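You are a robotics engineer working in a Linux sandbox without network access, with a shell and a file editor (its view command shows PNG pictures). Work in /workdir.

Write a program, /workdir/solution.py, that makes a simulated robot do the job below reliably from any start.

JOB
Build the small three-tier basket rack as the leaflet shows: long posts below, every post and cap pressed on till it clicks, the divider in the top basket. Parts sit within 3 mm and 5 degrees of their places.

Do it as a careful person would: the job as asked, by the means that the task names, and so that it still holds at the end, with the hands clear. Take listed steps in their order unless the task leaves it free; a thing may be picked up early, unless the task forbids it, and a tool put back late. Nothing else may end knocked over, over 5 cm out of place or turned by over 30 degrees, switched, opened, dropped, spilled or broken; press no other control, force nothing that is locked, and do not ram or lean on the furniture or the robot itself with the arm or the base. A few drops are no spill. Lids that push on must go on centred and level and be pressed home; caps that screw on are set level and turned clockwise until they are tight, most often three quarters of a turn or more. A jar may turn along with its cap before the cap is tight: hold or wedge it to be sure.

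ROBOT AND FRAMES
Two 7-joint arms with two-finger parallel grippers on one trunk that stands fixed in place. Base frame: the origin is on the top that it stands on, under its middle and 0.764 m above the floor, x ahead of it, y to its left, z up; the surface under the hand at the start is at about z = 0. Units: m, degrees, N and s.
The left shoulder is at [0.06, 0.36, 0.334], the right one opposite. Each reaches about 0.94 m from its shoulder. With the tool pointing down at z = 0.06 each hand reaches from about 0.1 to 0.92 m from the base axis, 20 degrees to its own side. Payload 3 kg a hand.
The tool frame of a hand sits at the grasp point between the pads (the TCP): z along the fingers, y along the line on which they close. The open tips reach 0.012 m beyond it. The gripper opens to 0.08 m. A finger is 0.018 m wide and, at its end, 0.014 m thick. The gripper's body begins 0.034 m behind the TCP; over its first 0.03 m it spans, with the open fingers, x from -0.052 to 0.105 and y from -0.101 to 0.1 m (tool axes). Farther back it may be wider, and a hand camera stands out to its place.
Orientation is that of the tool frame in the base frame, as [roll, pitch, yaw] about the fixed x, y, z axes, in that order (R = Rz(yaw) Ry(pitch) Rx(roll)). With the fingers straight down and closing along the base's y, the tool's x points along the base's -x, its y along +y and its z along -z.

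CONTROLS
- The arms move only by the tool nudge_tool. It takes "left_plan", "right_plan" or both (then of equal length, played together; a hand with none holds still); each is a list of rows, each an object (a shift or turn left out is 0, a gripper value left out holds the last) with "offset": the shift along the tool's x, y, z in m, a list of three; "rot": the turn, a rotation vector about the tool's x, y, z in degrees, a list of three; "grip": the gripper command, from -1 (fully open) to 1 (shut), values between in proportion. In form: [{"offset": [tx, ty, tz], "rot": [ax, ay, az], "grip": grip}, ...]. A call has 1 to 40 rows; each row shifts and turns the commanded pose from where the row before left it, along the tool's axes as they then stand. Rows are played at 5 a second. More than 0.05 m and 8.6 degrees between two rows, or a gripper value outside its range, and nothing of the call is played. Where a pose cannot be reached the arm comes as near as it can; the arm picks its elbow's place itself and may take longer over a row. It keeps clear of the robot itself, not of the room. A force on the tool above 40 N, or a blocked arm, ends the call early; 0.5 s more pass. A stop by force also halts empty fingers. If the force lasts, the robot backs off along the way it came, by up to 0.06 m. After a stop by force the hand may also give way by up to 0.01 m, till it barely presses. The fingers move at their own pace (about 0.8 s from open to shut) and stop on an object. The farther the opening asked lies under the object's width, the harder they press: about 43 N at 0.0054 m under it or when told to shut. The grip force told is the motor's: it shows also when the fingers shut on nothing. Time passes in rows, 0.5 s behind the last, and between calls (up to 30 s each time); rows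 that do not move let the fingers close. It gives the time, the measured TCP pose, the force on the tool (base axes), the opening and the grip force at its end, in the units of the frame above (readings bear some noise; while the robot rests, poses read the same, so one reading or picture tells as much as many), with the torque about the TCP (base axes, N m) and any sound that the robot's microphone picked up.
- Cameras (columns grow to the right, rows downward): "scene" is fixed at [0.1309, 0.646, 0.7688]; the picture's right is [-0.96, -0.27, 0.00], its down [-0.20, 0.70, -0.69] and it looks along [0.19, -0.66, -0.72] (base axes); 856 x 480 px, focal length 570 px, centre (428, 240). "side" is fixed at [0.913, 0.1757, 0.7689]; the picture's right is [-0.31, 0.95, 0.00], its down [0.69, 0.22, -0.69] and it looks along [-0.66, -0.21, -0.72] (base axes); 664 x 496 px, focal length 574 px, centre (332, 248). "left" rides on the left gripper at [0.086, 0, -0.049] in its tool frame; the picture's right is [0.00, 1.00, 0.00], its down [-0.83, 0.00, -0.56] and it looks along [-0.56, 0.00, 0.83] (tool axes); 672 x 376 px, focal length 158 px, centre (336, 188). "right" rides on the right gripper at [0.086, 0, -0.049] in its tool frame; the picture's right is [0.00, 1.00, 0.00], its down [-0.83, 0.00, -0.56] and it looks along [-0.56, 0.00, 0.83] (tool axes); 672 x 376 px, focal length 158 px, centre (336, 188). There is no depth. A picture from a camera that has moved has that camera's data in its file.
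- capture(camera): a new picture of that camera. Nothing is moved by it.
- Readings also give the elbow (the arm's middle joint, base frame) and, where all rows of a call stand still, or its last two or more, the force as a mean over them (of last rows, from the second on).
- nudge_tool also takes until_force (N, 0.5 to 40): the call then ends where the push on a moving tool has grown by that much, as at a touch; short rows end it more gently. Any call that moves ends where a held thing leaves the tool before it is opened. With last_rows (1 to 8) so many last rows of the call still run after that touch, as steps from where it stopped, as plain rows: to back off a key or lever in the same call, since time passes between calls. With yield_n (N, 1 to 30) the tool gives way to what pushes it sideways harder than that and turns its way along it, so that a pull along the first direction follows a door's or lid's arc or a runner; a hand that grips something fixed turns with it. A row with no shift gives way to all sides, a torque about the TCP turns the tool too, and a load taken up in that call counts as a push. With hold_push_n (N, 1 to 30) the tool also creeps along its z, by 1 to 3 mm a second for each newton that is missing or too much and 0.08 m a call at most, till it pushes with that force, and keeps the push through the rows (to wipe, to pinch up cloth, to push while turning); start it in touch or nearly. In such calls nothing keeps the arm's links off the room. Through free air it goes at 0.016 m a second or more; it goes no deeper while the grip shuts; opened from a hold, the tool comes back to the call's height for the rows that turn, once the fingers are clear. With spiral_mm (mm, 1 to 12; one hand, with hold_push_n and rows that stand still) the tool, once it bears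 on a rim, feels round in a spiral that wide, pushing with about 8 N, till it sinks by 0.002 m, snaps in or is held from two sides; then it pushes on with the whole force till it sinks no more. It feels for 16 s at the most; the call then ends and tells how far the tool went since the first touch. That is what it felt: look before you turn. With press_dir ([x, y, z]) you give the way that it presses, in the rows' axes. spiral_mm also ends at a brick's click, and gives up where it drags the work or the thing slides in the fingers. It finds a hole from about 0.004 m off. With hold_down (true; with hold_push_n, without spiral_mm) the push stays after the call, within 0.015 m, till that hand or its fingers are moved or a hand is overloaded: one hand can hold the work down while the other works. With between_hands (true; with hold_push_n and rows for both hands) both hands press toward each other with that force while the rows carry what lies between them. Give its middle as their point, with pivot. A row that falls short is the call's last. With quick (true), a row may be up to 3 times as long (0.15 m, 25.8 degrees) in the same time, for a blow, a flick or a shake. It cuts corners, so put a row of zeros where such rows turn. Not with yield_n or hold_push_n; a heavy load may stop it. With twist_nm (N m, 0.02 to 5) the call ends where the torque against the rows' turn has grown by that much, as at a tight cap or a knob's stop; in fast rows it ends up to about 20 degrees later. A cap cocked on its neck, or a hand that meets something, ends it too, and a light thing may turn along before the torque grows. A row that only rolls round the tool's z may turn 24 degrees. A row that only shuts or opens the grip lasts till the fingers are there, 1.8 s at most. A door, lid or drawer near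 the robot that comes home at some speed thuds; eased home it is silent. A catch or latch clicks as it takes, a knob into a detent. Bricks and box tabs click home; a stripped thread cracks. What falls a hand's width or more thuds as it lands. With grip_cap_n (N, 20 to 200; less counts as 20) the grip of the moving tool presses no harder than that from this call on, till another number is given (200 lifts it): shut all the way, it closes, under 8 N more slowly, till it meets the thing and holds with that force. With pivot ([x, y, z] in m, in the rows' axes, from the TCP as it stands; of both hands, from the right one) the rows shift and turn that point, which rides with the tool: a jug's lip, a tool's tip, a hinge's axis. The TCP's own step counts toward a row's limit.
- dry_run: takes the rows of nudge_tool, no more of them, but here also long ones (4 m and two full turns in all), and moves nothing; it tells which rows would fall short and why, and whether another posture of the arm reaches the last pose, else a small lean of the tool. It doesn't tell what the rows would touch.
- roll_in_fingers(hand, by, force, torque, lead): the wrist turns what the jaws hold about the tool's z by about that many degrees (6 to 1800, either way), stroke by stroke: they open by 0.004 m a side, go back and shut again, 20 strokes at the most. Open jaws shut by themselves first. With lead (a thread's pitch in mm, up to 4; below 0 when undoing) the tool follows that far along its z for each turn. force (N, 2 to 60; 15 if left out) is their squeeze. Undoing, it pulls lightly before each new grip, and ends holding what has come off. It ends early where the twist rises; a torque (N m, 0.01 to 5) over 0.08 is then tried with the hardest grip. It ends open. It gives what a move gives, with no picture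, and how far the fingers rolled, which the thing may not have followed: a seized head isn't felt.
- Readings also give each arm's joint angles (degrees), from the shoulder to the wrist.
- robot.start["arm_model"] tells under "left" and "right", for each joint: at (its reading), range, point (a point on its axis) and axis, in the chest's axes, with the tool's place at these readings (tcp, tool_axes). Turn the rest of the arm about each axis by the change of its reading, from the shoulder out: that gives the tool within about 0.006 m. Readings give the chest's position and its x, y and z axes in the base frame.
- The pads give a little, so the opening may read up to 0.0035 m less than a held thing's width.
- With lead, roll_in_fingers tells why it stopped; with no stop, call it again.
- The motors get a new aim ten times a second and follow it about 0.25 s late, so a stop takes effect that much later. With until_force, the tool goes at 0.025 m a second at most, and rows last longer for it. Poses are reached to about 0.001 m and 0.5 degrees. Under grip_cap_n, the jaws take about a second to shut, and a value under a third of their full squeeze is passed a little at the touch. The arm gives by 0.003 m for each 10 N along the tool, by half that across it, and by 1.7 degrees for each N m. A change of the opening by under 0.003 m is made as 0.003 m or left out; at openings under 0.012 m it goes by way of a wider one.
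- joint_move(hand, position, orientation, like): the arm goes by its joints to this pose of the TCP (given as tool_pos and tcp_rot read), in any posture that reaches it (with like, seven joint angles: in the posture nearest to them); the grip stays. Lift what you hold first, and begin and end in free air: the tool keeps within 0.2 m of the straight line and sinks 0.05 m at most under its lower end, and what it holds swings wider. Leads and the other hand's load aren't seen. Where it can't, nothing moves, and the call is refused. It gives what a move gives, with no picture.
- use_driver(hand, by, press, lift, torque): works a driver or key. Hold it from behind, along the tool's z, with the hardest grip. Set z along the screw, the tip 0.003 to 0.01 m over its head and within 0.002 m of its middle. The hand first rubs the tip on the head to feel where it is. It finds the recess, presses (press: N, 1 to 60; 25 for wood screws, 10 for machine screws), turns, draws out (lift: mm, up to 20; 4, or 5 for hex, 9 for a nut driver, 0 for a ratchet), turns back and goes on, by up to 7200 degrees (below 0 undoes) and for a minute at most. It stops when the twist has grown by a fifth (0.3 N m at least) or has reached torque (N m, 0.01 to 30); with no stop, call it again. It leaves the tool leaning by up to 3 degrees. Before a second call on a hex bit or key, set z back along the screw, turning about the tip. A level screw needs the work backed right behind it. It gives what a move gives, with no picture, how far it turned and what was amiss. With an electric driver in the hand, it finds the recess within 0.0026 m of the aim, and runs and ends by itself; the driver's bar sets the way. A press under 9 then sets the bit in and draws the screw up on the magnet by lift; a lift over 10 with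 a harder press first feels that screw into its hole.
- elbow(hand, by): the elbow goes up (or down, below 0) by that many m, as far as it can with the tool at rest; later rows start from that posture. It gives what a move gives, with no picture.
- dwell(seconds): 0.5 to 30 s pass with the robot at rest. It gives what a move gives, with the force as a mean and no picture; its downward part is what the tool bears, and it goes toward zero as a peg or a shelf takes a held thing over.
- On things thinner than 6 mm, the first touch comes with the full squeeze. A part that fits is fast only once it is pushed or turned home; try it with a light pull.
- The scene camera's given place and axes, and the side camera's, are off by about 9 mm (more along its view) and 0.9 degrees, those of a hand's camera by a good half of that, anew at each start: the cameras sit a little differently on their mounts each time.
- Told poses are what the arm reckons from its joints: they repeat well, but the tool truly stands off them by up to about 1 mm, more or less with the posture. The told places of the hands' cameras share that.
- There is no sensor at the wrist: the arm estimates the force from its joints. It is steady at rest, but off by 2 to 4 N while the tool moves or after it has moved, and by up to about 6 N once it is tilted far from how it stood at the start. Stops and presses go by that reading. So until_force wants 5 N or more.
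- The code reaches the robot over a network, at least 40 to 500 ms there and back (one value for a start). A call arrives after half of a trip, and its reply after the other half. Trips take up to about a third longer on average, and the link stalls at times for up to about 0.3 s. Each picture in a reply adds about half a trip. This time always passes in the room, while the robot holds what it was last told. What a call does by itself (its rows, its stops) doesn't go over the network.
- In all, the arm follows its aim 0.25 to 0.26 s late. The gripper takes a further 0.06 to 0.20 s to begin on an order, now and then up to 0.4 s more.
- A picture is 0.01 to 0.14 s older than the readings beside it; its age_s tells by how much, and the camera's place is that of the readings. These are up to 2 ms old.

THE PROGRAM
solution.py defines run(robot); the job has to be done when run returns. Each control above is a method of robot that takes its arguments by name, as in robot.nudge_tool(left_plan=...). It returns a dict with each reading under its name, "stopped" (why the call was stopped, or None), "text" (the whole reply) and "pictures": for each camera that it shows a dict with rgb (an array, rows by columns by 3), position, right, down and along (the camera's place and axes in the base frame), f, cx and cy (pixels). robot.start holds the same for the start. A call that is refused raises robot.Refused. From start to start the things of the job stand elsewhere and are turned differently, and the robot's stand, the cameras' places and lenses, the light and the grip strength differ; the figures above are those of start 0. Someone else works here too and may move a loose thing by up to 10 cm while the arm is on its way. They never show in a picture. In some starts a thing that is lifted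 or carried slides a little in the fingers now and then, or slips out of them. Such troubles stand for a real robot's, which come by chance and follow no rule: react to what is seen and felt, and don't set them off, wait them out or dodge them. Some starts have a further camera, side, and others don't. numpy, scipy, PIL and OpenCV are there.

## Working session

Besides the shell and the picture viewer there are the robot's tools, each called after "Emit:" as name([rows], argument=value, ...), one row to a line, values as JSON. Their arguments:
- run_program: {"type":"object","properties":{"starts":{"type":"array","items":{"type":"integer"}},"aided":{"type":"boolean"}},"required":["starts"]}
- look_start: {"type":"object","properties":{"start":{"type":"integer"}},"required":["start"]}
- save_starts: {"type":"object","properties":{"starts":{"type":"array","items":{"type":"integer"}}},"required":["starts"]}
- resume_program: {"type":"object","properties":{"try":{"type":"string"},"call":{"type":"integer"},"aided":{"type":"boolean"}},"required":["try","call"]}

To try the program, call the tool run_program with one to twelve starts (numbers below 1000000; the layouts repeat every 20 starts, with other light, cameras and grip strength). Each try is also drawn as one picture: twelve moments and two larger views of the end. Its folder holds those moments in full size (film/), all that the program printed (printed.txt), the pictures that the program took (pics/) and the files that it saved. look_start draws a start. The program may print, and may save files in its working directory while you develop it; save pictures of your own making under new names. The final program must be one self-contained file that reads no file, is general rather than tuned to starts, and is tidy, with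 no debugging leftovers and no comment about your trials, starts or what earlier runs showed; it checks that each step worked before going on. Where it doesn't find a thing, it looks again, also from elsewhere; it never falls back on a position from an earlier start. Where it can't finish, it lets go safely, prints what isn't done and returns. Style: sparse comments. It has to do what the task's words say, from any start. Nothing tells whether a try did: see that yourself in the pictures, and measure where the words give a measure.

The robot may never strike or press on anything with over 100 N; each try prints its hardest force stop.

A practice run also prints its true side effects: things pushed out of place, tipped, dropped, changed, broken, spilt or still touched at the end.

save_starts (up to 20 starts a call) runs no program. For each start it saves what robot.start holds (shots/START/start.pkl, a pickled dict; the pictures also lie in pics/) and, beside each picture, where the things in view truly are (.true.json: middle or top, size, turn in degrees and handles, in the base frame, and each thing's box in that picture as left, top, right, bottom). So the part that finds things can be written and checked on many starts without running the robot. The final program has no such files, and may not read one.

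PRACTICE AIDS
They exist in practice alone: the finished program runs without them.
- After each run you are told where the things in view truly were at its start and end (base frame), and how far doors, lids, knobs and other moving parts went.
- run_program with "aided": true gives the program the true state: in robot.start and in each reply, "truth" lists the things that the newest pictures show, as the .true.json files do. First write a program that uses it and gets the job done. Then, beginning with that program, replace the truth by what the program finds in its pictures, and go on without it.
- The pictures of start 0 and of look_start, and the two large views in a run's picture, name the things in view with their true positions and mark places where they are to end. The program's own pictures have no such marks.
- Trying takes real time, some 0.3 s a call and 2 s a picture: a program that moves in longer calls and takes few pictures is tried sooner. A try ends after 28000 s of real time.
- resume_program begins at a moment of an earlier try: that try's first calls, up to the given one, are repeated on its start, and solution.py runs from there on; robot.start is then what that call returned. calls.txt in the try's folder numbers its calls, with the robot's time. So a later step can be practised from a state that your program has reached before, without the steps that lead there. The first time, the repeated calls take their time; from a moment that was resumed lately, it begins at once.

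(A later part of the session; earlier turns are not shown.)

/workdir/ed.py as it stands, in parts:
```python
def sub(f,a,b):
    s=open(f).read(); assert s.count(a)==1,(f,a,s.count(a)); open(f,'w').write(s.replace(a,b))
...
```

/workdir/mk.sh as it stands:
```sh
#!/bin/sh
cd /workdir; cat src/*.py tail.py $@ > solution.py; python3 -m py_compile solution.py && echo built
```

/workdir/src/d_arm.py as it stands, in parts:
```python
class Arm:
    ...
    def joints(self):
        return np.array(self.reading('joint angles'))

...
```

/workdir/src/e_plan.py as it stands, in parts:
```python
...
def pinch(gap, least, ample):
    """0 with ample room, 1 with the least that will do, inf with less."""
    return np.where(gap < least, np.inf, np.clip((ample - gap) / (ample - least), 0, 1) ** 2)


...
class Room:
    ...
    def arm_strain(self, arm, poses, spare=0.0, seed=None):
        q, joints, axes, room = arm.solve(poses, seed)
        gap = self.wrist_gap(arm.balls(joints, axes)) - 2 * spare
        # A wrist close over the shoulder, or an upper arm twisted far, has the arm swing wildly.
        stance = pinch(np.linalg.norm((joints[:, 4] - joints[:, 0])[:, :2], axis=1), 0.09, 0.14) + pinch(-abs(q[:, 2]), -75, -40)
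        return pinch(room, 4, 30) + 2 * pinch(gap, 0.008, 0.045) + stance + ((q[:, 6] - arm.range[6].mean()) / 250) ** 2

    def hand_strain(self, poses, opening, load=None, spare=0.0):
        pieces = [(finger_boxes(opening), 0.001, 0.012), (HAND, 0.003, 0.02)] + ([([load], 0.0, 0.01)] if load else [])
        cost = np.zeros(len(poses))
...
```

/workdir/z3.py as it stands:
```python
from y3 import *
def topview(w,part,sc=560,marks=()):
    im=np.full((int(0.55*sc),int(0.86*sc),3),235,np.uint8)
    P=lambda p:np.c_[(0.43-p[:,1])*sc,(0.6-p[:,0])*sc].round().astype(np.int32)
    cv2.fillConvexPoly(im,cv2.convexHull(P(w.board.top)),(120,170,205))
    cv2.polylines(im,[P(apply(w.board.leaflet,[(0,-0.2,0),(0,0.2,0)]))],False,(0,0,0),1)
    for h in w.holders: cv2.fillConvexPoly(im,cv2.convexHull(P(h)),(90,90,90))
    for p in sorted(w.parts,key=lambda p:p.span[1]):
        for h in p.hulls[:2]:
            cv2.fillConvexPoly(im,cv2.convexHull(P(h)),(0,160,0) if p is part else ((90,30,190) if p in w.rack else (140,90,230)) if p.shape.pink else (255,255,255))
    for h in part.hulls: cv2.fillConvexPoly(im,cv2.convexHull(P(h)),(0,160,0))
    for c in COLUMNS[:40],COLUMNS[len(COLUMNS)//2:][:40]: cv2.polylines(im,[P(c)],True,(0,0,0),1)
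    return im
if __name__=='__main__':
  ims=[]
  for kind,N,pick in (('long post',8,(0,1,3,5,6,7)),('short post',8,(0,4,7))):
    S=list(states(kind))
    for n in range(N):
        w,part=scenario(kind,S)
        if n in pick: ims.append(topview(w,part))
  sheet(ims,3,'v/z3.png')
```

```bash
cd /workdir; sed -n 291,545p src/f_job.py; cat tail.py inj.py inj2.py
```

```text
    def drag(self, move):
        """Slides a part along the board under the shut fingertips."""
        arm, part, shift = move.arm, move.part, move.spot[:3, 3] - move.part.T[:3, 3]
        arm.settle(raised(self.approach(move), 0.005), 0.001)
        if arm.sink(0.01, 5, step=0.001):
            raise Trouble(f'the {part.kind} is not under the fingers')
        start = arm.T[:3, 3]
        arm.line(raised(arm.aim, -0.0015))
        arm.line(shifted(arm.aim, shift), step=0.005, until_force=12)
        part.T, part.sightings = shifted(part.T, (arm.T[:3, 3] - start) * (1, 1, 0)), []
        arm.rise(0.035)
        self.check_lie(part, True)

    def check_lie(self, part, unsteady):
        """Measures a part that has been let go; one that may have rolled is seen from all sides."""
        views = self.look_round() if unsteady else [self.arm.look()]
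        fit([resting(part)], views, self.world.parts, (6, 4, 2, 2))
        if unsteady:
            self.sight(part, views)
        if absent([part], views, self.world.parts):
            raise Trouble(f'the {part.kind} does not rest where it was left')

    def let_go(self):
        arm, part = self.arm, self.held
        part.T = arm.T @ self.hold
        arm.ease()
        arm.grip(max(OPENING[part.kind], arm.opening + 0.009))
        self.held = None
        arm.rise(part.span[1] + 0.035 - arm.T[2, 3])

    def put_down(self, spot=None):
        """Puts the held part on the board, at that pose or wherever there is room."""
        arm, part, world = self.arm, self.held, self.world
        if spot is None:
            spot = world.free_spot(arm, part, inverse(self.hold))[1]
        if spot is None:
            raise Trouble(f'there is no room for the {part.kind}')
        self.trying = spot @ inverse(self.hold)
        self.travel(raised(self.trying, 0.025))
        self.look()
        goal = spot @ inverse(self.hold)
        arm.move(raised(goal, 0.02))
        if arm.descend(goal[2, 3] + 0.004):
            arm.sink(0.012, 5, step=0.001)
        self.let_go()
        part.T = spot
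        self.check_lie(part, part.fallen)

    def hover(self, place, height):
        """Brings the held part that high over its place, with an eye on the rack; tells how well the rack shows."""
        arm, world, hold = self.arm, self.world, self.hold
        bulky = self.held.kind == 'basket'

        def tool(height):
            return raised(world.rack[0].T @ place, height) @ inverse(self.hold)

        def check(views):
            clear = self.track_rack(views)
            if absent(world.rack, views, world.parts, 0.42):
                raise Trouble('the rack is no longer where it was')
            if np.linalg.norm(difference(self.hold, hold)[3:]) > 0.1:
                raise Trouble(f'the {self.held.kind} has swung in the fingers')
            return clear

        if bulky:
            across = (world.rack[0].T[:3, 3] - tool(0)[:3, 3]) * (1, 1, 0)
            check(self.look_from([shifted(tool(height + h), across * k) for k in (1.3, 0.9) for h in (0.045, 0.075)]))
            self.travel(tool(height + 0.03))
            if not arm.descend(tool(height)[2, 3]):
                raise Trouble('the basket met something over the rack')
            self.look()
            return 0.0
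        self.travel(tool(height))
        return check([self.look()])

    def start_on(self, place):
        """Lowers the held part till it has begun to go onto its place on the rack."""
        arm, part, rack = self.arm, self.held, self.world.rack
        entry = ENTRY[part.kind]
        self.trying = rack[0].T @ place @ inverse(self.hold)
        over = max(p.span[1] for p in rack) + 0.012 - (rack[0].T @ place)[2, 3]
        if 'post' in part.kind and over > 0.05:
            self.hover(place, over)
        for offset in SEARCH:
            clear = self.hover(place, entry + 0.016)
            goal = shifted(rack[0].T @ place @ inverse(self.hold), upright(arm.T)[:3, :2] @ offset * 1e-3)
            arm.settle(raised(goal, entry + 0.010), 0.001)
            arm.settle(raised(goal, entry + 0.0035), 0.0004)
            free, hold = arm.push, self.hold
            if arm.sink(0.008, 6, step=0.0006) and arm.push < free + 4:
                # On a miss the rack may tip instead of pushing back, so a picture has to confirm it.
                view = self.look()
                steady = not clear or self.track_rack([view], tilt=3) > 0.7 * clear
                off = difference(part.T, rack[0].T @ place)
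                if steady and np.linalg.norm(off[:2]) < 0.003 and off[2] < entry - 0.002 and np.linalg.norm(off[3:5]) < 0.05:
                    self.hold = hold
                    return
            self.check_grip()
            arm.rise(0.02, step=0.004)
        raise Trouble(f'the {part.kind} does not go on')

    def mount(self):
        """Brings the held part to one of its open places and pushes it home."""
        arm, part, world = self.arm, self.held, self.world
        kind, slots = world.to_do[0]
        targets = [world.rack[0].T @ T for T in slots]
        cost, k, spin = world.put(world.room(part), arm, kind, targets, inverse(self.hold), spare=-0.001)
        if not np.isfinite(cost):
            raise Trouble(f'there is no room to set the {kind} as it is held')
        clicks, place = self.link.clicks, slots[k] @ spin
        self.start_on(place)
        for _ in range(3):
            left = difference(arm.T @ self.hold, world.rack[0].T @ place)[2]
            if left < SEATED[kind] or arm.push > 12 or arm.sink(left + 0.001, 5, step=0.0015):
                break
        # The bare footed basket would tip under a push on one corner; its posts are pressed in pairs.
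        if kind in ('short post', 'cap') and self.link.clicks == clicks and self.hold[2, 2] < -0.6:
            if not arm.press(30, 0.004) and arm.push < 6:
                raise Trouble(f'the {kind} meets nothing to go onto')
        part.clicked = self.link.clicks > clicks
        self.let_go()
        if kind in ROUND:
            world.attach(part, place)
            views = [arm.look()]
            self.track_rack(views)
            if not part.clicked and absent([part], views, world.parts):
                raise Trouble(f'the {kind} does not stay on')
            return
        views = self.look_round()
        self.track_rack(views)
        part.T = max((part.T, world.rack[0].T @ place), key=lambda T: self.bears_out(part, T, views))
        if self.bears_out(part, part.T, views) < 0.3 or not self.adopt(part):
            world.loose.remove(part)
            raise Trouble(f'the {kind} does not sit in its place')

    def bears_out(self, part, T, views):
        """Fits the part, starting from that pose, and tells how well it shows."""
        part.T = T
        fit([adrift(part)], views, self.world.parts, (4, 2, 2))
        return share([part], views, self.world.parts)

    def press_pair(self, part):
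        """Presses a post or cap home while the other hand holds down the opposite corner."""
        world = self.world
        opposite = max((p for p in world.rack if p.kind == part.kind), key=lambda p: np.linalg.norm(p.middle - part.middle))
        touches = world.touch_both([part, opposite])
        if not touches:
            raise Trouble(f'the hands cannot both get at the {part.kind}s')
        for arm, _, goal in sorted(touches, key=lambda t: t[0] is not self.arm):
            if arm is not self.arm:
                self.arm, self.helper = arm, self.arm
            self.trying = goal
            self.travel(raised(goal, 0.02), 0.0)
        for arm, one, goal in touches:
            arm.settle(raised(goal, 0.004), 0.001)
            if arm.sink(0.008, 5, step=0.001) and arm.push < 3:
                raise Trouble(f'the {one.kind} is not under the fingers')
        for arm, one, _ in touches:
            if not one.clicked:
                one.clicked = arm.press(35, 0.004)
                one.presses += not one.clicked and arm.push > 30
                arm.ease()
                if one.presses > 1:
                    print(f'A {one.kind} goes no deeper under a firm push, though no click was heard.')
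                    one.clicked = True
        for arm, _, _ in touches:
            arm.rise(0.025)
        self.track_rack([self.look()])
        if not (part.clicked and opposite.clicked):
            raise Trouble(f'a {part.kind} did not click')

    def step(self):
        world = self.world
        kind, slots = world.to_do[0]
        if not slots:
            unclicked = [p for p in world.rack if p.kind in ROUND and not p.clicked]
            return self.press_pair(unclicked[0]) if unclicked else world.to_do.pop(0)
        if not self.held:
            move = self.choose()
            self.errand = move.spot is not None
            self.side_moves[len(world.rack)] += self.errand
            if not move.grasp.opening:
                return self.drag(move)
            self.take(move)
            if self.errand:
                return self.put_down(move.spot)
        self.mount()

    def choose(self):
        """The next move: strays are seen to and caps cleared away before the rack grows round them."""
        world, (kind, slots) = self.world, self.world.to_do[0]
        aside = self.side_moves[len(world.rack)] < SIDE_MOVES
        strays = world.strays()
        move = (world.mounting_move(strays, self.arm)
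                or aside and world.freeing_move(strays)
                or aside and len(slots) == len(CORNERS) and world.clearing_move()
                or world.mounting_move([p for p in world.loose if p not in strays], self.arm)
                or aside and kind in ROUND and world.freeing_move([p for p in world.loose if p.kind == kind]))
        if not move:
            raise Trouble(f'no {kind} is within reach')
        return move

    def back_off(self):
        if self.held and not self.gripped():
            self.world.loose.remove(self.held)
            self.held = None
        for arm in filter(None, (self.arm, self.helper)):
            arm.aim = arm.T
            arm.rise(np.clip(0.3 - arm.T[2, 3], 0.02, 0.04))
        if self.arm:
            self.use(self.arm)

    def recover(self, regrip):
        self.back_off()
        self.survey()
        part = self.held
        if part and part.kind != 'divider' and (regrip or self.errand):
            self.put_down()
            self.survey()

    def build(self):
        world, setbacks = self.world, Counter()
        while world.to_do and setbacks[len(world.rack)] < ATTEMPTS:
            try:
                self.recover(regrip=setbacks[len(world.rack)] % 2 == 0)
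                while world.to_do:
                    self.step()
            except (Trouble, self.link.robot.Refused) as trouble:
                print(f'Looking again: {trouble}.')
                setbacks[len(world.rack)] += 1
                if self.trying is not None:
                    world.shunned.append(self.trying)
                self.trying = None

    def finish(self):
        """Puts down what is still held, takes the hands away and tells what is left undone."""
        for action in (self.back_off, lambda: self.held and self.put_down(), lambda: self.use(None)):
            try:
                action()
            except (Trouble, self.link.robot.Refused) as trouble:
                print(f'While clearing up: {trouble}.')
        left = [f'{kind} ({len(slots) or "not pressed home"})' for kind, slots in self.world.to_do]
        print('Not done: ' + ', '.join(left) + '.' if left else 'The rack is built.')


def run(robot):
    job = Job(robot)
    job.build()
    job.finish()

# ---- development logging (not part of the final program)
import pickle, traceback, time as _time
np.set_printoptions(precision=2, suppress=True, linewidth=200)
_log = []; _views = []; _S = {'n': 0, 'job': None}
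def log(*a):
    with open('log.txt', 'a') as f: print(*a, file=f)
def _mm(v): return np.round(np.asarray(v) * 1000, 1)
def _d(A, B):
    d = difference(A, B); return np.r_[d[:3] * 1000, np.degrees(d[3:])].round(1)
_call = Link.call
def call(self, control, **k):
    r = _call(self, control, **k); _S['n'] += 1
    if r['time'] > _S.get('limit', 2000): raise RuntimeError('development time limit')
    h = k.get('hand') or ('left' if 'left_plan' in k else 'right' if 'right_plan' in k or not (_S['job'] and getattr(_S['job'], 'arm', None)) else _S['job'].arm.name)
    odd = [l for l in r['text'].splitlines() if ':' not in l or not (l.startswith(('left_', 'right_', 'chest', 'time', 'truth', 'things')))]
    odd = [l for l in odd if 'joints allow' not in l]
    log(f"  #{_S['n']} t{r['time']:.0f} {h[0]}{len(k.get(h + '_plan', [])) or control} {_mm(r[h + '_tool_pos'])} F{np.round(r[h + '_ft_force'], 1)} w{r[h + '_gripper_width'] * 1000:.1f}",
        f"u{k['until_force']}" if 'until_force' in k else '', np.round(r[h + '_joint angles']).astype(int) if (len(k.get(h + '_plan', [])) > 8 or control != 'nudge_tool') and 'until_force' not in k else '', ' | '.join(odd)[:200])
    return r
Link.call = call
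_look = Arm.look
def look(self):
    b = self.bias.copy(); rob = self.link.robot; cap = rob.capture; got = []
    class P:
        def capture(s, **k): got.append(cap(**k)); return got[0]
    self.link.robot = P()
    try: v = _look(self)
    finally: self.link.robot = rob
    _S['n'] += 1; v.n = _S['n']; v.hand = self.name; v.truth = got[0].get('truth'); v.opening = self.opening; _S['view'] = v
    log(f"  #{_S['n']} look {self.name} bias{_mm(self.bias)}")
    return v
Arm.look = look
def _snap(tag):
    j = _S['job']; v = _S.get('view')
    if v is None or j.world.board is None: return
    rec = dict(tag=tag, n=v.n, hand=v.hand, opening=v.opening, seat=v.camera.seat.copy(), wood=v.camera.wood, truth=v.truth, told=v.told,
               parts=[(p.kind, p.T.copy(), 'rack' if p in j.world.rack else 'held' if p is j.held else 'loose') for p in j.world.parts],
               extra=[{k: x for k, x in vars(p).items() if k not in ('kind', 'T', 'shape', 'sightings')} for p in j.world.parts],
               arms=[dict({k: x for k, x in vars(a).items() if k not in ('link', 'camera')}, camera=dict(vars(a.camera))) for a in j.world.arms], arm=j.arm and j.arm.name,
               board=dict(vars(j.world.board)), to_do=[(k, list(T)) for k, T in j.world.to_do], hold=j.hold, calls=_S['n'], holders=j.world.holders)
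    with open('snaps.pkl', 'ab') as f: pickle.dump(rec, f)
def restore(robot, rec):
    j = Job.__new__(Job); j.link = Link(robot); arms = []; _S['job'] = j; _S['n'] = rec['calls']
    j.link.call('dwell', seconds=0.5)
    for d in rec['arms']:
        a = Arm.__new__(Arm); vars(a).update(d); a.link = j.link; a.camera = Camera(); vars(a.camera).update(d['camera']); arms.append(a)
        if a.aim is None: a.aim = a.T
    w = j.world = World(arms); w.board = Board.__new__(Board); vars(w.board).update(rec['board']); w.to_do = rec['to_do']; w.holders = rec['holders']
    j.held = j.helper = j.trying = None; j.tours = 2; j.side_moves = Counter(); j.errand = False; j.grasped = j.hold = rec['hold']; j.arm = {a.name: a for a in arms}.get(rec['arm'])
    for (k, T, where), extra in zip(rec['parts'], rec['extra']):
        p = Part(k, T); vars(p).update(extra); (w.rack if where == 'rack' else w.loose).append(p)
        if where == 'held': j.held = p
    return j
def _wrap(name, after=None):
    f = getattr(Job, name)
    def g(self, *a, **k):
        _S['job'] = self; t = _time.process_time()
        info = ''
        if a and isinstance(a[0], Move):
            m = a[0]; T = m.part.T @ m.grasp.T
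            info = f'{m.part.kind} {_mm(m.part.middle)} {m.arm.name} cost {m.cost:.1f} yaw {np.degrees(np.arctan2(-T[0, 1], T[1, 1])):.0f} pitch {np.degrees(np.arcsin(T[2, 0])):.0f} lean {lean(m.part.T):.0f} open {m.grasp.opening * 1000:.0f}' + (f' spot {_mm(m.spot[:3, 3])} lean {lean(m.spot):.0f}' if m.spot is not None else '')
        if name != 'sight': log(f'{name} {info}')
        hold = self.hold
        try: r = f(self, *a, **k)
        except Trouble as e:
            log(f'TROUBLE in {name}: {e}'); _snap(name + ' trouble'); raise
        if after: after(self, hold, r)
        _snap(name)
        return r
    setattr(Job, name, g)
_jlook = Job.look
def jlook(j):
    hold = j.hold; v = _jlook(j)
    if j.held: log(f'  sight hold change {_d(j.hold, hold)}'); _snap('sight')
    return v
Job.look = jlook
_track = Job.track_rack
def track(j, views, *a, **k):
    r = _track(j, views, *a, **k); T = j.world.rack[0].T
    log(f'  rack {_mm(T[:3, 3])} {heading(T):.1f} lean {lean(T):.1f} share {r:.2f} views {len(views)}'); return r
Job.track_rack = track
def _mounted(j, *_):
    p = j.world.rack[-1]; log('  mounted', p.kind, 'clicked', p.clicked, f'rack {_mm(j.world.rack[0].T[:3, 3])} {heading(j.world.rack[0].T):.1f}')
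_adopt = Job.adopt
def adopt(j, part):
    kind, slots = j.world.to_do[0]
    if kind == part.kind and slots and np.linalg.norm((part.middle - j.world.rack[0].middle)[:2]) < 0.115: log('  note adopt', kind, 'apart', min(round(1000 * apart(kind, j.world.rack[0].T @ T, part.T), 1) for T in slots), _d(part.T, j.world.rack[0].T @ slots[0])[:5])
    return _adopt(j, part)
Job.adopt = adopt
def _lies(j, *_):
    log('  note lies', [(p.kind, _mm(p.middle).round().astype(int).tolist(), round(lean(p.T))) for p in j.world.loose if p.sightings or lean(p.T) > 5])
def _listed(j, *_):
    log('  parts', [(p.kind, _mm(p.middle).round().astype(int).tolist(), round(lean(p.T))) for p in j.world.loose], 'missing', j.world.missing())
for _n, _a in (('first_survey', None), ('update', None), ('find', _listed), ('take', None), ('put_down', None), ('mount', _mounted), ('let_go', None), ('back_off', None), ('press_pair', None), ('drag', None), ('check_lie', _lies), ('recheck', None)):
    if hasattr(Job, _n): _wrap(_n, _a)
_run = run
def run(robot):
    try: experiment(restore(robot, pickle.loads(STATE))) if 'STATE' in globals() else _run(robot)
    except Exception:
        log(traceback.format_exc()); print(traceback.format_exc()[-600:])
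    print('cpu', round(_time.process_time()), 'calls', _S['n'])

# ---- development only: let the held part go somewhere on its way
_rng = np.random.default_rng(); _D = {'rows': None}
_call1 = Link.call
def _dropping(self, control, **k):
    j = _S['job']
    key = j and j.arm and f'{j.arm.name}_plan'
    if control != 'nudge_tool' or not j or not j.held or _D['rows'] is None or key not in k or 'until_force' in k or not j.gripped():
        return _call1(self, control, **k)
    rows = k[key]
    if len(rows) <= _D['rows']:
        _D['rows'] -= len(rows); return _call1(self, control, **k)
    n = _D['rows']; _D['rows'] = None
    rows = [dict(r) for r in rows[:n + 3]]; rows[n]['grip'] = float(1 - (GRIPPED[j.held.kind] + 0.012) / 0.04)
    log(f'  note INJECT {j.held.kind}')
    _call1(self, control, **{key: rows})
    self.reply = dict(_call1(self, control, **{key: [{'grip': 1.0}]}), stopped='the held thing left the tool')
    return self.reply
Link.call = _dropping

# ---- development only: which carries are dropped, and the truth beside the estimates
_N = {'long post': 'long post', 'short post': 'short post', 'post cap': 'cap', 'small basket': 'basket', 'basket divider': 'divider', 'small footed basket': 'footed basket'}
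_T = {'last': [], 'count': Counter(), 'dragged': 0}
_look2 = Arm.look
def _look3(self):
    v = _look2(self)
    if v.truth: _T['last'] = v.truth
    return v
Arm.look = _look3
def _true(j, part):
    c = [t for t in _T['last'] if _N.get(t['name']) == part.kind]
    if not c: return ''
    t = min(c, key=lambda t: np.linalg.norm(np.array(t['centre']) - part.middle))
    return f"est {_mm(part.middle)} axis {part.T[:3, 2].round(2)} true {_mm(t['centre'])} " + str({k: v for k, v in t.items() if k not in ('name', 'centre', 'box', 'size', 'foot_top_z', 'handles')})[:150]
_take2 = Job.take
def _take3(j, move):
    stray = move.part.fallen
    _take2(j, move)
    if stray: log('  note gripped', round(j.arm.opening * 1000, 1), 'as', _d(j.hold, np.eye(4)))
    else:
        key = (move.part.kind, move.spot is not None); _T['count'][key] += 1
        if _T['count'][key] in DROPS.get(key, ()): _D['rows'] = int(_rng.integers(1, 16))
Job.take = _take3
_app = Job.approach
def _app2(j, move):
    try: return _app(j, move)
    finally:
        if move.part.fallen: log('  truth', _true(j, move.part))
Job.approach = _app2
_lie = Job.check_lie
def _lie2(j, part, u):
    try: return _lie(j, part, u)
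    finally:
        if u: log('  truth', _true(j, part))
Job.check_lie = _lie2
_choose = Job.choose
def _choose2(j):
    w = j.world; t = _time.process_time()
    if STOP(j): raise RuntimeError('development stop')
    for p in w.loose:
        if p.fallen and _T['dragged'] < FORCE_DRAGS and not getattr(p, 'dragged', 0):
            p.dragged = 1; room = w.room(p); s = w.slides
            w.slides = lambda r, q: [x for x in s(r, q) if np.linalg.norm(x) > 0.03]
            m = w.dragging_move(room, p, grasps(p, True)); del w.slides
            if m: _T['dragged'] += 1; return m
    m = _choose(j); log(f'  planned in {_time.process_time() - t:.0f} s'); return m
Job.choose = _choose2
```

```bash
cd /workdir; cat z2.py; cat sh.sh; cat ed.py
```

```text
from z3 import *
import time
def chain(w,part):
    out=[]; t=time.time()
    for n in range(16):
        kind=w.to_do[0][0]; strays=w.strays() if part.fallen else []
        m=w.mounting_move([part],None)
        if m:
            h=held_as(part.kind,m.grasp.T); out.append(f'mount{np.degrees(np.arctan2(h[2,0],-h[2,2])):.0f}{m.arm.name[0]}{m.cost:.1f}({time.time()-t:.0f}s)'); return True,out
        m=w.freeing_move(strays)
        if not m and len(w.to_do[0][1])==4 and part.kind=='cap': m=w.clearing_move()
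        if not m:
            if kind!=part.kind:
                while w.to_do[0][1]:
                    o=[p for p in w.loose if p.kind==kind]; w.attach(min(o,key=lambda p:abs(p.middle[1]-0.3)),w.to_do[0][1][0])
                w.to_do.pop(0); out.append('|'); continue
            o=[p for p in w.loose if p is not part and p.kind==kind]
            if not o: return False,out+[f'({time.time()-t:.0f}s)']
            out.append('.'); w.attach(min(o,key=lambda p:np.linalg.norm(p.middle-w.rack[0].middle)),w.to_do[0][1][0]); continue
        if m.part is part: out.append(f"{'drag%.0f'%(1000*np.linalg.norm(m.spot[:3,3]-part.T[:3,3])) if not m.grasp.opening else 'stand%.0f'%lean(m.spot) if lean(m.spot)<30 else 'lay'}{m.arm.name[0]}{m.cost:.1f}")
        m.part.T=m.spot
    return False,out
ims=[]
for kind in sys.argv[3:]:
    kind=kind.replace('_',' '); S=list(states(kind)); res=[]
    for n in range(int(sys.argv[2])):
        w,part=scenario(kind,S); w.to_do=[(k,list(T)) for k,T in w.to_do]; at=(part.middle*1000).round(); n0=len(w.rack); ok,out=chain(w,part); res.append(ok)
        print(kind,n0,at,ok,' '.join(out),flush=True)
        if not ok: ims.append(topview(w,part,420)); sheet(list(ims),4,f'v/z2_{sys.argv[3]}.png')
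    print(kind,np.mean(res))
show () 
{ 
    awk -v a=$2 -v b=$3 '{ if (match($0,/^  #[0-9]+/)) n=substr($0,4,RLENGTH-3)+0; if (n>=a && n<=b) print }' runs/$1/log.txt | grep -v '#.* look ' | cut -c1-${4:-190}
}
def sub(f,a,b):
    s=open(f).read(); assert s.count(a)==1,(f,a,s.count(a)); open(f,'w').write(s.replace(a,b))
def between(f,a,b,new):
    s=open(f).read(); assert s.count(a)==1,(f,a,s.count(a)); i=s.index(a); j=s.index(b,i+1) if b else len(s)
    open(f,'w').write(s[:i]+new+s[j:])
```

```bash
cd /workdir; cat q1.py q2.py; cat snaps.py fa.py dev.py; cat lg.py
```

```text
import re,glob,pickle,numpy as np
np.set_printoptions(precision=3,suppress=True,linewidth=200)
import solution as S
st=pickle.load(open('shots/0/start.pkl','rb'))
class R: start=st
arms={n[0]:S.Arm(S.Link(R),n) for n in ('left','right')}
rows=[]
for f in sorted(glob.glob('runs/02[0-9]*/log.txt')):
    for l in open(f):
        m=re.search(r'#(\d+) t\d+ ([lr])\S+ .*\[\s*((?:-?\d+\s*){7})\](.*)',l)
        if m:
            why='body' if "robot's body" in m[4] else 'other' if 'other arm' in m[4] else ''
            rows.append((m[2],tuple(int(x) for x in m[3].split()),why,f[5:-8]+'#'+m[1]))
for h in 'lr':
    a=arms[h]; rr=[r for r in rows if r[0]==h]; q=np.array([r[1] for r in rr],float)
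    P,A,p,Rm=a.forward(q); B=a.balls(P,A)
    other=np.array([0.06,-0.36*a.side,0.334])
    def seg(X,a0,b0):
        a0,b0=np.array(a0),np.array(b0); t=np.clip((X-a0)@(b0-a0)/((b0-a0)@(b0-a0)),0,1); return np.linalg.norm(X-a0-t[...,None]*(b0-a0),axis=-1)
    dsh=np.linalg.norm(B-other,axis=-1); dcol=seg(B,other*(1,1,0),other); dax=np.linalg.norm(B[...,:2],axis=-1); dch=np.linalg.norm(B-(0,0,0.334),axis=-1)
    ok=np.array([not r[2] for r in rr])
    print(h,len(rr),'ok: shoulder',np.sort(dsh.min(1)[ok])[:12],'\n axis',np.sort(dax.min(1)[ok])[:12],'\n chest',np.sort(dch.min(1)[ok])[:12])
    seen=set()
    for i in np.flatnonzero(~ok):
        if rr[i][1] in seen: continue
        seen.add(rr[i][1]); print(rr[i][2:], 'sh %.3f(%d) axis %.3f(%d) chest %.3f'%(dsh[i].min(),dsh[i].argmin(),dax[i].min(),dax[i].argmin(),dch[i].min()),B[i,dax[i].argmin()], 'wrist sh %.3f axis %.3f'%(dsh[i,0],dax[i,0]))
    for i in np.flatnonzero(ok)[np.argsort(dsh.min(1)[ok])[:6]]: print('  ok',rr[i],'%.3f(%d) wrist %.3f'%(dsh[i].min(),dsh[i].argmin(),dsh[i,0]),P[i,4])
    for i in np.flatnonzero(ok)[np.argsort(dax.min(1)[ok])[:6]]: print('  ok axis',rr[i],'%.3f(%d)'%(dax[i].min(),dax[i].argmin()),B[i,dax[i].argmin()])
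print()
exec(open('q1.py').read().split("for h in 'lr':")[0])
import cv2
im=np.full((700,1400,3),255,np.uint8)
def P(x,y,k): return (int(700*k+(0.5-y)*1000),int((0.5-x)*1000))
for k,balls in enumerate(([10],[0])):
  for pas in (0,1):
    for h in 'lr':
        a=arms[h]; rr=[r for r in rows if r[0]==h]; q=np.array([r[1] for r in rr],float)
        Pj,A,p,Rm=a.forward(q); B=a.balls(Pj,A)
        for r,b in zip(rr,B):
            for i in balls:
                x,y,z=b[i]; y*=-a.side
                if y<-0.19 or z>0.6: continue
                if pas==0 and not r[2]: cv2.circle(im,P(x,y,k),2,(0,160,0) if z>0.38 else (200,120,0),-1)
                if pas==1 and r[2]: cv2.circle(im,P(x,y,k),5,(0,0,255) if r[2]=='other' else (0,0,0),-1); cv2.putText(im,'%.2f'%z,P(x,y,k),0,0.4,(0,0,0))
  cv2.circle(im,P(0.06,0.36,k),100,(0,0,0),1); cv2.circle(im,P(0,0,k),20,(0,0,0),1)
cv2.imwrite('v/q2.png',im)
from dev import *
from PIL import Image
import os
def load(run):
    out=[]
    with open(f'/workdir/runs/{run}/snaps.pkl','rb') as f:
        while True:
            try: out.append(pickle.load(f))
            except EOFError: return out
def view_of(run,rec):
    best=None
    for j in glob.glob(f'/workdir/runs/{run}/pics/*_{rec["hand"]}.json'):
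        d=json.load(open(j)); d=d.get('camera',d)
        e=np.linalg.norm(np.array(d['position'])-rec['told'][:3,3])+1e-6*abs(int(os.path.basename(j).split('_')[0])-rec['n'])
        if best is None or e<best[0]: best=(e,j,d)
    e,j,d=best; d=dict(d); d['rgb']=np.array(Image.open(j[:-4]+'png').convert('RGB'))
    c=Camera(); c.seat=rec['seat']; c.wood=rec['wood']
    v=View(d,c,rec['opening']); v.file=j; return v
def parts_of(rec):
    P=[]
    for k,T,w in rec['parts']:
        p=Part(k,T.copy()); p.where=w; P.append(p)
    return P
from snaps import *
def world_of(r):
    st=pickle.load(open('shots/0/start.pkl','rb'))
    class L: reply=st
    arms=[]
    for d in r['arms']:
        a=Arm.__new__(Arm); vars(a).update(d); a.link=L; a.camera=Camera(); vars(a.camera).update(d['camera']); arms.append(a)
    w=World(arms); w.board=Board.__new__(Board); vars(w.board).update(r['board']); w.to_do=r['to_do']
    for (k,T,where),x in zip(r['parts'],r['extra']):
        p=Part(k,T.copy()); vars(p).update(x); p.where=where; (w.rack if where=='rack' else w.loose).append(p)
    return w
if __name__=='__main__':
  for run,i in (('016_start7',102),('016_start8',104),('016_start11',95),('016_start4',91),('016_start10',88)):
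    r=load(run)[i]; w=world_of(r); T=r['told']@inverse(CAMERA); T[2,3]=0.068 if 'trouble' in r['tag'] else 0.061; a=w.arms[0]
    q,J,A,room=a.solve([T]); print(run,'leaflet',show(difference(w.board.leaflet,np.eye(4))).round(),'q',q[0].round())
    R=w.room()
    for n,p in (('wrist',J[0,4]),('j7',J[0,6]),('heel',T[:3,3]-0.207*T[:3,2]),('fore.3',J[0,4]*.7+J[0,3]*.3)):
        print('   ',n,(p*1000).round(),'to parts',round(R.tree.query(p)[0]*1000),'to leaflet',round(-apply(inverse(w.board.leaflet),p)[0]*1000))
import glob, json, pickle, sys, time
exec(''.join(open(f).read() for f in sorted(glob.glob('/workdir/src/*.py'))))
np.set_printoptions(precision=2,suppress=True,linewidth=170)
NAMES={'small footed basket':'footed basket','small basket':'basket','long post':'long post','short post':'short post','post cap':'cap','basket divider':'divider'}
def truth_parts(things):
    out=[]
    for t in things:
        k=NAMES.get(t['name'])
        if not k: continue
        x,y,z=t['centre']; f,top=t['foot_top_z']
        if k=='footed basket': T=pose((x,y,top-0.012),turn('z',t['yaw']))
        elif k=='basket': T=pose((x,y,top),turn('z',t['yaw']))
        elif k=='divider': T=pose((x,y,f),turn('z',t['yaw']+90))
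        else: T=pose((x,y,f))
        out.append(Part(k,T))
    return out
def truth(s):
    th={}
    for f in glob.glob(f'/workdir/shots/{s%20}/pics/*.true.json'):
        for t in json.load(open(f))['things']: th[(t['name'],tuple(t['centre']))]=t
    return truth_parts(th.values())
def survey_views(s,run='007'):
    data=pickle.load(open(f'/workdir/runs/{run}_start{s}/survey.pkl','rb'))[0]
    cams={'left':Camera(),'right':Camera()}
    vs=[]
    for h,p,o in data:
        v=View(p,cams[h],o); v.hand=h; vs.append(v)
    return vs,cams
def overlay(view,parts,scene=None,sc=2,reach=2,crop=None,flip=True):
    im=cv2.resize(view.rgb[...,::-1].astype(np.uint8),None,fx=sc,fy=sc,interpolation=cv2.INTER_CUBIC)
    allp=[]
    for p in parts:
        e=Edges(view,p,scene or parts,reach)
        if not len(e.points): continue
        px=view.project(apply(p.T,e.points))[0]; allp.append(px)
        for q,f,w,x in zip(px,e.found,e.weight,e.expected):
            c=(0,255,0) if w>0.3*x else (255,128,0)
            cv2.circle(im,tuple((((q+0.5)*sc-0.5)*16).round().astype(int)),10,c,-1,cv2.LINE_AA,4)
    if crop is not None:
        c=(view.project(np.array(crop[0]))[0]*sc).astype(int); r=crop[1]*sc
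        im=cv2.copyMakeBorder(im,r,r,r,r,0); c=np.clip(c,0,[672*sc,376*sc]); im=im[c[1]:c[1]+2*r,c[0]:c[0]+2*r]
    return np.ascontiguousarray(im[::-1,::-1]) if flip else im
def sheet(ims,cols,out):
    H=max(i.shape[0] for i in ims);W=max(i.shape[1] for i in ims)
    ims=[cv2.copyMakeBorder(i if i.ndim==3 else cv2.cvtColor(i,cv2.COLOR_GRAY2BGR),0,H-i.shape[0],0,W-i.shape[1],0) for i in ims]
    while len(ims)%cols: ims.append(ims[0]*0)
    cv2.imwrite(out,np.vstack([np.hstack(ims[i:i+cols]) for i in range(0,len(ims),cols)]))
def show(d): return np.r_[d[:3]*1000,np.degrees(d[3:])]
def rectify(view,T,half=(0.02,0.02),res=0.0001,grid=0.005):
    xs=np.arange(-half[0],half[0]+res/2,res); ys=np.arange(-half[1],half[1]+res/2,res)
    X,Y=np.meshgrid(xs,ys); px=view.project(apply(T,np.stack([X,Y,0*X],-1)))[0]
    im=np.clip(view.read(view.rgb,px,cv2.INTER_CUBIC),0,255)[...,::-1].astype(np.uint8).copy()
    if grid:
        for x in np.arange(-round(half[0]/grid),round(half[0]/grid)+1)*grid:
            for y in np.arange(-round(half[1]/grid),round(half[1]/grid)+1)*grid:
                cv2.circle(im,(int(round((x+half[0])/res)),int(round((y+half[1])/res))),2 if x==0 and y==0 else 1,(255,255,0),-1)
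    return im
# python3 lg.py RUN [all] : compact event log
import sys,re,glob
for d in [f'/workdir/runs/{sys.argv[1]}_start{s}' for s in sys.argv[2:]] or sorted(glob.glob(f'/workdir/runs/{sys.argv[1]}*')):
    print('==',d.split('/')[-1]); out=[]; last=''
    try: L=open(d+'/log.txt').read().splitlines()
    except OSError: continue
    for l in L:
        m=re.match(r'  #(\d+) t(\d+)',l)
        if m:
            last=f'#{m[1]}'
            if 'heard' in l: out.append('*'+l.split('heard:')[1].split('|')[0].strip())
            if 'stopped' in l and 'as much as was asked' not in l: out.append(f'[{last} '+l[l.index('stopped'):][:90]+']')
        elif l.startswith('take'):
            w=l.split(); out.append(f"\n{last} take {l[5:].split('[')[0]}{'L' if 'left' in l else 'R'} c{w[w.index('cost')+1]}")
        elif l.startswith('  sight'):
            v=[float(x) for x in l.split('[')[1].split(']')[0].split()]; big=max(map(abs,v[:3]))>1.5 or max(map(abs,v[3:]))>2
            out.append('s'+(str(v) if big else ''))
        elif l.startswith('  mounted'):
            out.append('ok')
        elif l.startswith('TROUBLE'): out.append(f'\n{last} '+l)
        elif l.startswith(('put_down','press_pair')): out.append(('\n'+last+' ' if l[1]=='r' else '')+l.strip())
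        elif l.startswith('  parts'): out.append('upd missing'+l.split('missing')[1])
        elif l.startswith('Traceback') or 'Error' in l: out.append('\n'+l)
        elif l.startswith('  note dry'): out.append('d')
        elif l.startswith('  note'): out.append(l[6:])
    print(' '.join(out)); print('end',[l[:14] for l in L if l.startswith('  #') and ' t' in l][-1:])
```

```bash
cd /workdir; ./mk.sh; python3 q2.py; python3 q1.py | head -60
```

```text
built
l 2385 ok: shoulder [0.14 0.14 0.15 0.16 0.16 0.16 0.17 0.17 0.17 0.18 0.19 0.19] 
 axis [0.09 0.09 0.09 0.09 0.09 0.1  0.1  0.1  0.11 0.11 0.11 0.11] 
 chest [0.11 0.12 0.12 0.13 0.13 0.14 0.14 0.14 0.15 0.15 0.15 0.15]
('body', '022_start11#220') sh 0.265(9) axis 0.040(2) chest 0.051 [ 0.03 -0.02  0.26] wrist sh 0.272 axis 0.110
('other', '022_start11#222') sh 0.206(10) axis 0.058(3) chest 0.065 [ 0.05 -0.02  0.36] wrist sh 0.240 axis 0.148
  ok ('l', (51, 59, 44, 62, -38, 73, -71), '', '021_start57#769') 0.140(2) wrist 0.208 [ 0.25 -0.3   0.39]
  ok ('l', (64, 49, 18, 65, -15, 69, -72), '', '021_start47#797') 0.141(2) wrist 0.210 [ 0.24 -0.29  0.41]
  ok ('l', (52, 53, 37, 68, -31, 68, -69), '', '021_start41#473') 0.148(2) wrist 0.215 [ 0.25 -0.28  0.4 ]
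  ok ('l', (40, 62, 52, 78, -40, 62, -81), '', '021_start56#536') 0.159(2) wrist 0.222 [ 0.26 -0.26  0.32]
  ok ('l', (46, 50, 39, 83, -35, 59, -45), '', '021_start57#703') 0.161(2) wrist 0.221 [ 0.25 -0.25  0.35]
  ok ('l', (54, 47, 25, 83, -22, 56, -46), '', '021_start53#525') 0.164(2) wrist 0.233 [ 0.26 -0.24  0.34]
  ok axis ('l', (47, -13, 24, 117, 5, 74, 58), '', '021_start56#503') 0.086(3) [0.09 0.01 0.64]
  ok axis ('l', (36, -1, 40, 130, -34, 60, -60), '', '021_start58#573') 0.090(3) [0.09 0.01 0.48]
  ok axis ('l', (36, -1, 40, 130, -34, 60, -60), '', '021_start58#574') 0.090(3) [0.09 0.01 0.48]
  ok axis ('l', (28, -18, 41, 141, 4, 48, 59), '', '021_start42#688') 0.091(3) [0.08 0.04 0.51]
  ok axis ('l', (42, -8, 30, 112, 4, 75, -27), '', '021_start56#501') 0.094(3) [ 0.09 -0.02  0.64]
  ok axis ('l', (50, -7, 22, 112, 3, 75, -26), '', '021_start56#502') 0.101(3) [ 0.1  -0.01  0.64]
r 2686 ok: shoulder [0.14 0.15 0.15 0.15 0.15 0.16 0.16 0.16 0.16 0.16 0.16 0.16] 
 axis [0.02 0.03 0.03 0.03 0.03 0.03 0.03 0.03 0.04 0.04 0.04 0.05] 
 chest [0.05 0.06 0.06 0.07 0.07 0.08 0.08 0.1  0.11 0.11 0.12 0.12]
('body', '022_start0#295') sh 0.282(11) axis 0.013(4) chest 0.025 [-0.01 -0.01  0.31] wrist sh 0.314 axis 0.060
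('body', '022_start1#299') sh 0.262(10) axis 0.021(2) chest 0.039 [ 0.02 -0.01  0.37] wrist sh 0.328 axis 0.053
('body', '022_start1#301') sh 0.260(10) axis 0.015(2) chest 0.048 [ 0.01 -0.01  0.38] wrist sh 0.332 axis 0.052
('body', '022_start1#303') sh 0.257(10) axis 0.009(2) chest 0.064 [ 0.01 -0.    0.4 ] wrist sh 0.334 axis 0.056
('other', '022_start1#305') sh 0.209(10) axis 0.039(3) chest 0.135 [0.03 0.02 0.48] wrist sh 0.285 axis 0.136
('body', '022_start1#328') sh 0.229(10) axis 0.047(2) chest 0.049 [0.01 0.05 0.31] wrist sh 0.248 axis 0.120
('other', '022_start3#269') sh 0.172(10) axis 0.219(3) chest 0.231 [0.17 0.13 0.41] wrist sh 0.221 axis 0.317
('body', '022_start3#312') sh 0.230(10) axis 0.030(2) chest 0.033 [0.02 0.02 0.32] wrist sh 0.281 axis 0.088
('other', '022_start4#253') sh 0.207(10) axis 0.111(3) chest 0.124 [0.11 0.03 0.39] wrist sh 0.271 axis 0.202
('other', '022_start4#359') sh 0.195(10) axis 0.041(6) chest 0.059 [ 0.04 -0.    0.44] wrist sh 0.207 axis 0.171
('other', '022_start4#361') sh 0.195(10) axis 0.037(6) chest 0.056 [ 0.04 -0.    0.44] wrist sh 0.207 axis 0.168
('body', '022_start8#467') sh 0.236(10) axis 0.034(2) chest 0.045 [0.03 0.02 0.3 ] wrist sh 0.277 axis 0.092
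('body', '022_start8#545') sh 0.291(11) axis 0.017(4) chest 0.035 [-0.01 -0.01  0.3 ] wrist sh 0.319 axis 0.054
('other', '022_start9#221') sh 0.193(10) axis 0.057(3) chest 0.063 [0.05 0.03 0.36] wrist sh 0.234 axis 0.148
  ok ('r', (51, 63, 42, 61, -40, 69, -58), '', '021_start58#261') 0.141(2) wrist 0.216 [0.27 0.3  0.34]
  ok ('r', (57, 35, 23, 101, -39, 59, -51), '', '021_start57#210') 0.149(10) wrist 0.215 [0.2  0.2  0.35]
  ok ('r', (52, 48, 30, 82, -26, 57, -52), '', '022_start10#361') 0.154(2) wrist 0.220 [0.25 0.25 0.35]
  ok ('r', (52, 48, 30, 82, -26, 57, -50), '', '021_start49#202') 0.154(2) wrist 0.220 [0.25 0.25 0.35]
  ok ('r', (57, 34, 22, 102, -40, 55, -58), '', '022_start7#445') 0.155(10) wrist 0.223 [0.21 0.19 0.35]
  ok ('r', (50, 49, 33, 81, -29, 58, -51), '', '021_start52#185') 0.157(2) wrist 0.223 [0.25 0.25 0.35]
  ok axis ('r', (30, -21, 56, 127, -71, 75, -67), '', '022_start0#292') 0.025(2) [0.02 0.01 0.49]
  ok axis ('r', (32, 0, 63, 142, -82, 96, -39), '', '022_start1#294') 0.025(1) [ 0.02 -0.01  0.37]
  ok axis ('r', (25, -16, 63, 126, -78, 90, -62), '', '022_start3#311') 0.027(4) [ 0.02 -0.02  0.54]
  ok axis ('r', (27, -19, 59, 125, -74, 86, -66), '', '022_start8#466') 0.031(4) [ 0.02 -0.02  0.56]
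  ok axis ('r', (41, 5, 54, 122, -83, 114, -54), '', '022_start8#551') 0.031(3) [ 0.03 -0.    0.47]
  ok axis ('r', (28, -20, 58, 130, -73, 77, -63), '', '022_start8#542') 0.032(2) [0.03 0.   0.47]
```

View /workdir/v/q2.png

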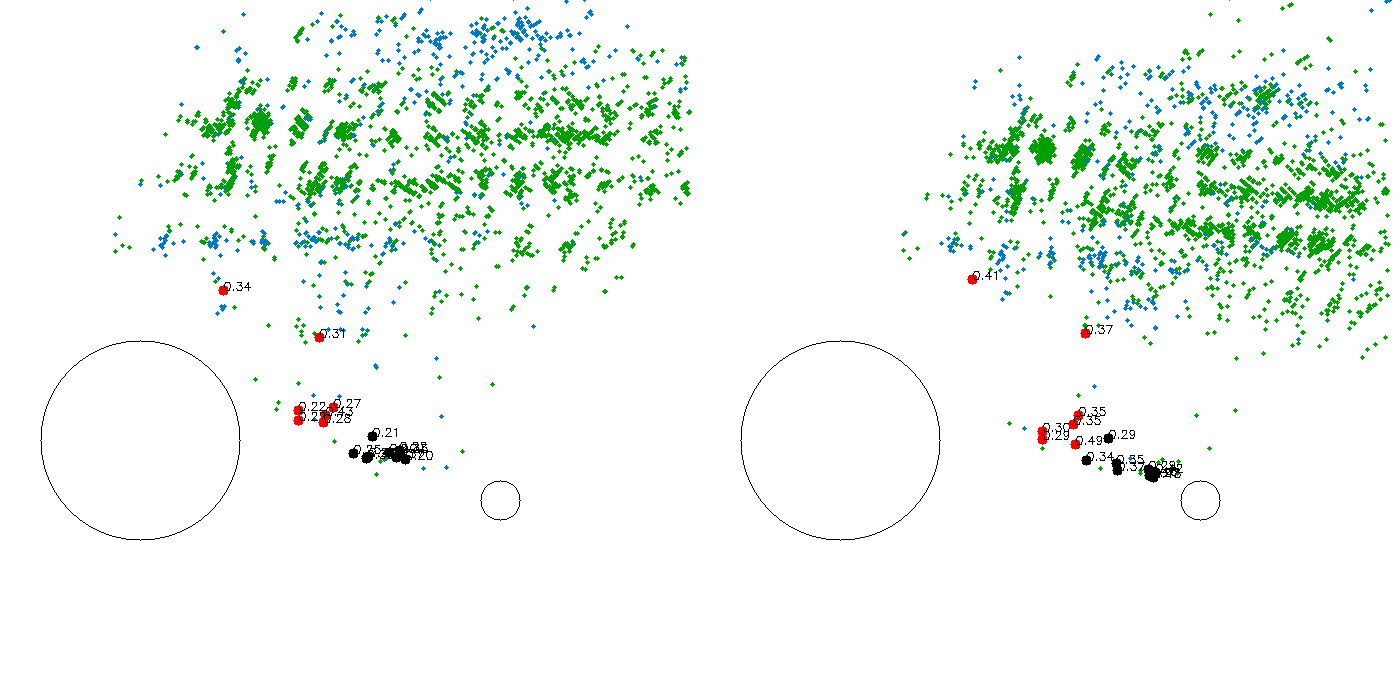

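```bash
cd /workdir; cp -r src src_bak_ctx7; cat > /tmp/e1.py <<'EOF'
import sys; sys.path.insert(0,'/workdir')
from ed import *
f='/workdir/src/e_plan.py'
sub(f,"""        # A wrist close over the shoulder, or an upper arm twisted far, has the arm swing wildly.
        stance = pinch(np.linalg.norm((joints[:, 4] - joints[:, 0])[:, :2], axis=1), 0.09, 0.14) + pinch(-abs(q[:, 2]), -75, -40)
        return pinch""","""        # A wrist close over the shoulder, or an upper arm twisted far, has the arm swing wildly.
        wrist = joints[:, 4]
        stance = pinch(np.linalg.norm((wrist - joints[:, 0])[:, :2], axis=1), 0.09, 0.14) + pinch(-abs(q[:, 2]), -75, -40)
        # The robot keeps the wrist well away from its trunk and its other shoulder.
        stance += pinch(wrist[:, 0] + np.maximum(arm.side * wrist[:, 1] - 0.08, 0), 0.17, 0.21)
        return pinch""")
EOF
python3 /tmp/e1.py; cat z3.py; (timeout 560 python3 z2.py 1 16 cap > z2a.txt 2>&1 &) ; timeout 560 python3 z2.py 2 14 long_post short_post > z2b.txt 2>&1; sleep 5; cat z2a.txt z2b.txt
```

```text
from y3 import *
def topview(w,part,sc=560,marks=()):
    im=np.full((int(0.55*sc),int(0.86*sc),3),235,np.uint8)
    P=lambda p:np.c_[(0.43-p[:,1])*sc,(0.6-p[:,0])*sc].round().astype(np.int32)
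    cv2.fillConvexPoly(im,cv2.convexHull(P(w.board.top)),(120,170,205))
    cv2.polylines(im,[P(apply(w.board.leaflet,[(0,-0.2,0),(0,0.2,0)]))],False,(0,0,0),1)
    for h in w.holders: cv2.fillConvexPoly(im,cv2.convexHull(P(h)),(90,90,90))
    for p in sorted(w.parts,key=lambda p:p.span[1]):
        for h in p.hulls[:2]:
            cv2.fillConvexPoly(im,cv2.convexHull(P(h)),(0,160,0) if p is part else ((90,30,190) if p in w.rack else (140,90,230)) if p.shape.pink else (255,255,255))
    for h in part.hulls: cv2.fillConvexPoly(im,cv2.convexHull(P(h)),(0,160,0))
    for c in COLUMNS[:40],COLUMNS[len(COLUMNS)//2:][:40]: cv2.polylines(im,[P(c)],True,(0,0,0),1)
    return im
if __name__=='__main__':
  ims=[]
  for kind,N,pick in (('long post',8,(0,1,3,5,6,7)),('short post',8,(0,4,7))):
    S=list(states(kind))
    for n in range(N):
        w,part=scenario(kind,S)
        if n in pick: ims.append(topview(w,part))
  sheet(ims,3,'v/z3.png')
cap 12 [385. 106.  18.] False . . (10s)
cap 14 [ 398. -104.   18.] True mount65r4.5(1s)
cap 6 [498.   6.  18.] False | | . . . (44s)
cap 13 [265. 224.  18.] True mount105r4.8(1s)
cap 11 [455. 166.  18.] True layr6.5 mount105r4.7(5s)
cap 12 [424. 202.  18.] True mount65l4.0(1s)
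cap 1 [480.  42.  18.] True drag20l2.7 | | layr6.8 | | mount90l4.6(40s)
cap 6 [489. 139.  18.] True | | layl6.8 mount65l4.5(10s)
cap 13 [409. 275.  18.] True mount65l4.1(1s)
cap 11 [444. 278.  18.] True mount90l4.6(2s)
cap 6 [407. 264.  18.] True | | mount90l4.5(6s)
cap 13 [204.  16.  18.] False . (6s)
cap 6 [428. 149.  18.] True | | mount65l5.4(27s)
cap 11 [379. 221.  18.] True mount90l5.3(1s)
cap 14 [ 445. -150.   18.] False layr1.2 layr0.9 layr0.9 layr0.9 layr0.9 layr0.9 layr0.9 layr0.9 layr0.9 layr0.9 layr0.9 layr0.9 layr0.9 layr0.9 layr0.9 layr0.9
cap 1 [464. -25.  18.] False | | | | . . . (22s)
cap 0.6875
long post 1 [300. 181.  17.] False . . . (19s)
long post 3 [176.  41.  17.] False . (38s)
long post 3 [207. 156.  17.] True mount90r6.7(2s)
long post 2 [182. 277.  17.] True . layr4.2 mount90l4.6(20s)
long post 3 [271. 271.  17.] False layr4.4 layr2.1 layr1.6 layr1.6 layr1.6 layr1.6 layr1.6 layr1.6 layr1.6 layr1.6 layr1.6 layr1.6 layr1.6 layr1.6 layr1.6 layr1.6
long post 2 [288. 263.  17.] False drag20r2.6 layr4.9 layl1.8 layl1.8 layl1.8 layl1.8 layl1.8 layl1.8 layl1.8 layl1.8 layl1.8 layl1.8 layl1.8 layl1.8 layl1.8 layl1.8
long post 4 [130.  68.  17.] False (7s)
long post 2 [283. 193.  17.] True mount-60r7.4(2s)
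long post 1 [318.  73.  17.] False drag20l2.9 . . . (30s)
long post 4 [304. 281.  17.] True mount65r5.8(3s)
long post 4 [271. 263.  17.] True mount65l6.5(3s)
long post 3 [359. 150.  17.] False . (21s)
long post 2 [303. 214.  17.] True mount-60r6.4(1s)
long post 2 [149. 119.  17.] True mount-60r5.6(3s)
long post 0.5
short post 8 [271. -41.  17.] False . (8s)
short post 9 [ 185. -214.   17.] True layl5.9 mount90r3.9(11s)
short post 6 [ 146. -202.    8.] False . . . (6s)
short post 7 [ 205. -209.   17.] True mount90l4.8(1s)
short post 8 [385. 177.  17.] True layl4.0 mount78r4.0(8s)
short post 9 [230.  20.  17.] False (4s)
short post 8 [ 166. -213.   17.] True layl5.3 mount65r3.6(7s)
short post 7 [ 259. -260.   17.] True mount105l7.6(1s)
short post 7 [207. -69.  17.] True . mount105l5.8(16s)
short post 7 [ 313. -135.   17.] True mount90l6.0(1s)
short post 8 [ 216. -102.   17.] True . layl5.6 mount65r3.7(18s)
short post 7 [ 196. -170.   17.] True mount78l5.9(2s)
short post 8 [ 279. -318.   17.] True mount90l6.1(1s)
short post 6 [ 339. -107.   17.] False . . . (15s)
short post 0.7142857142857143
```

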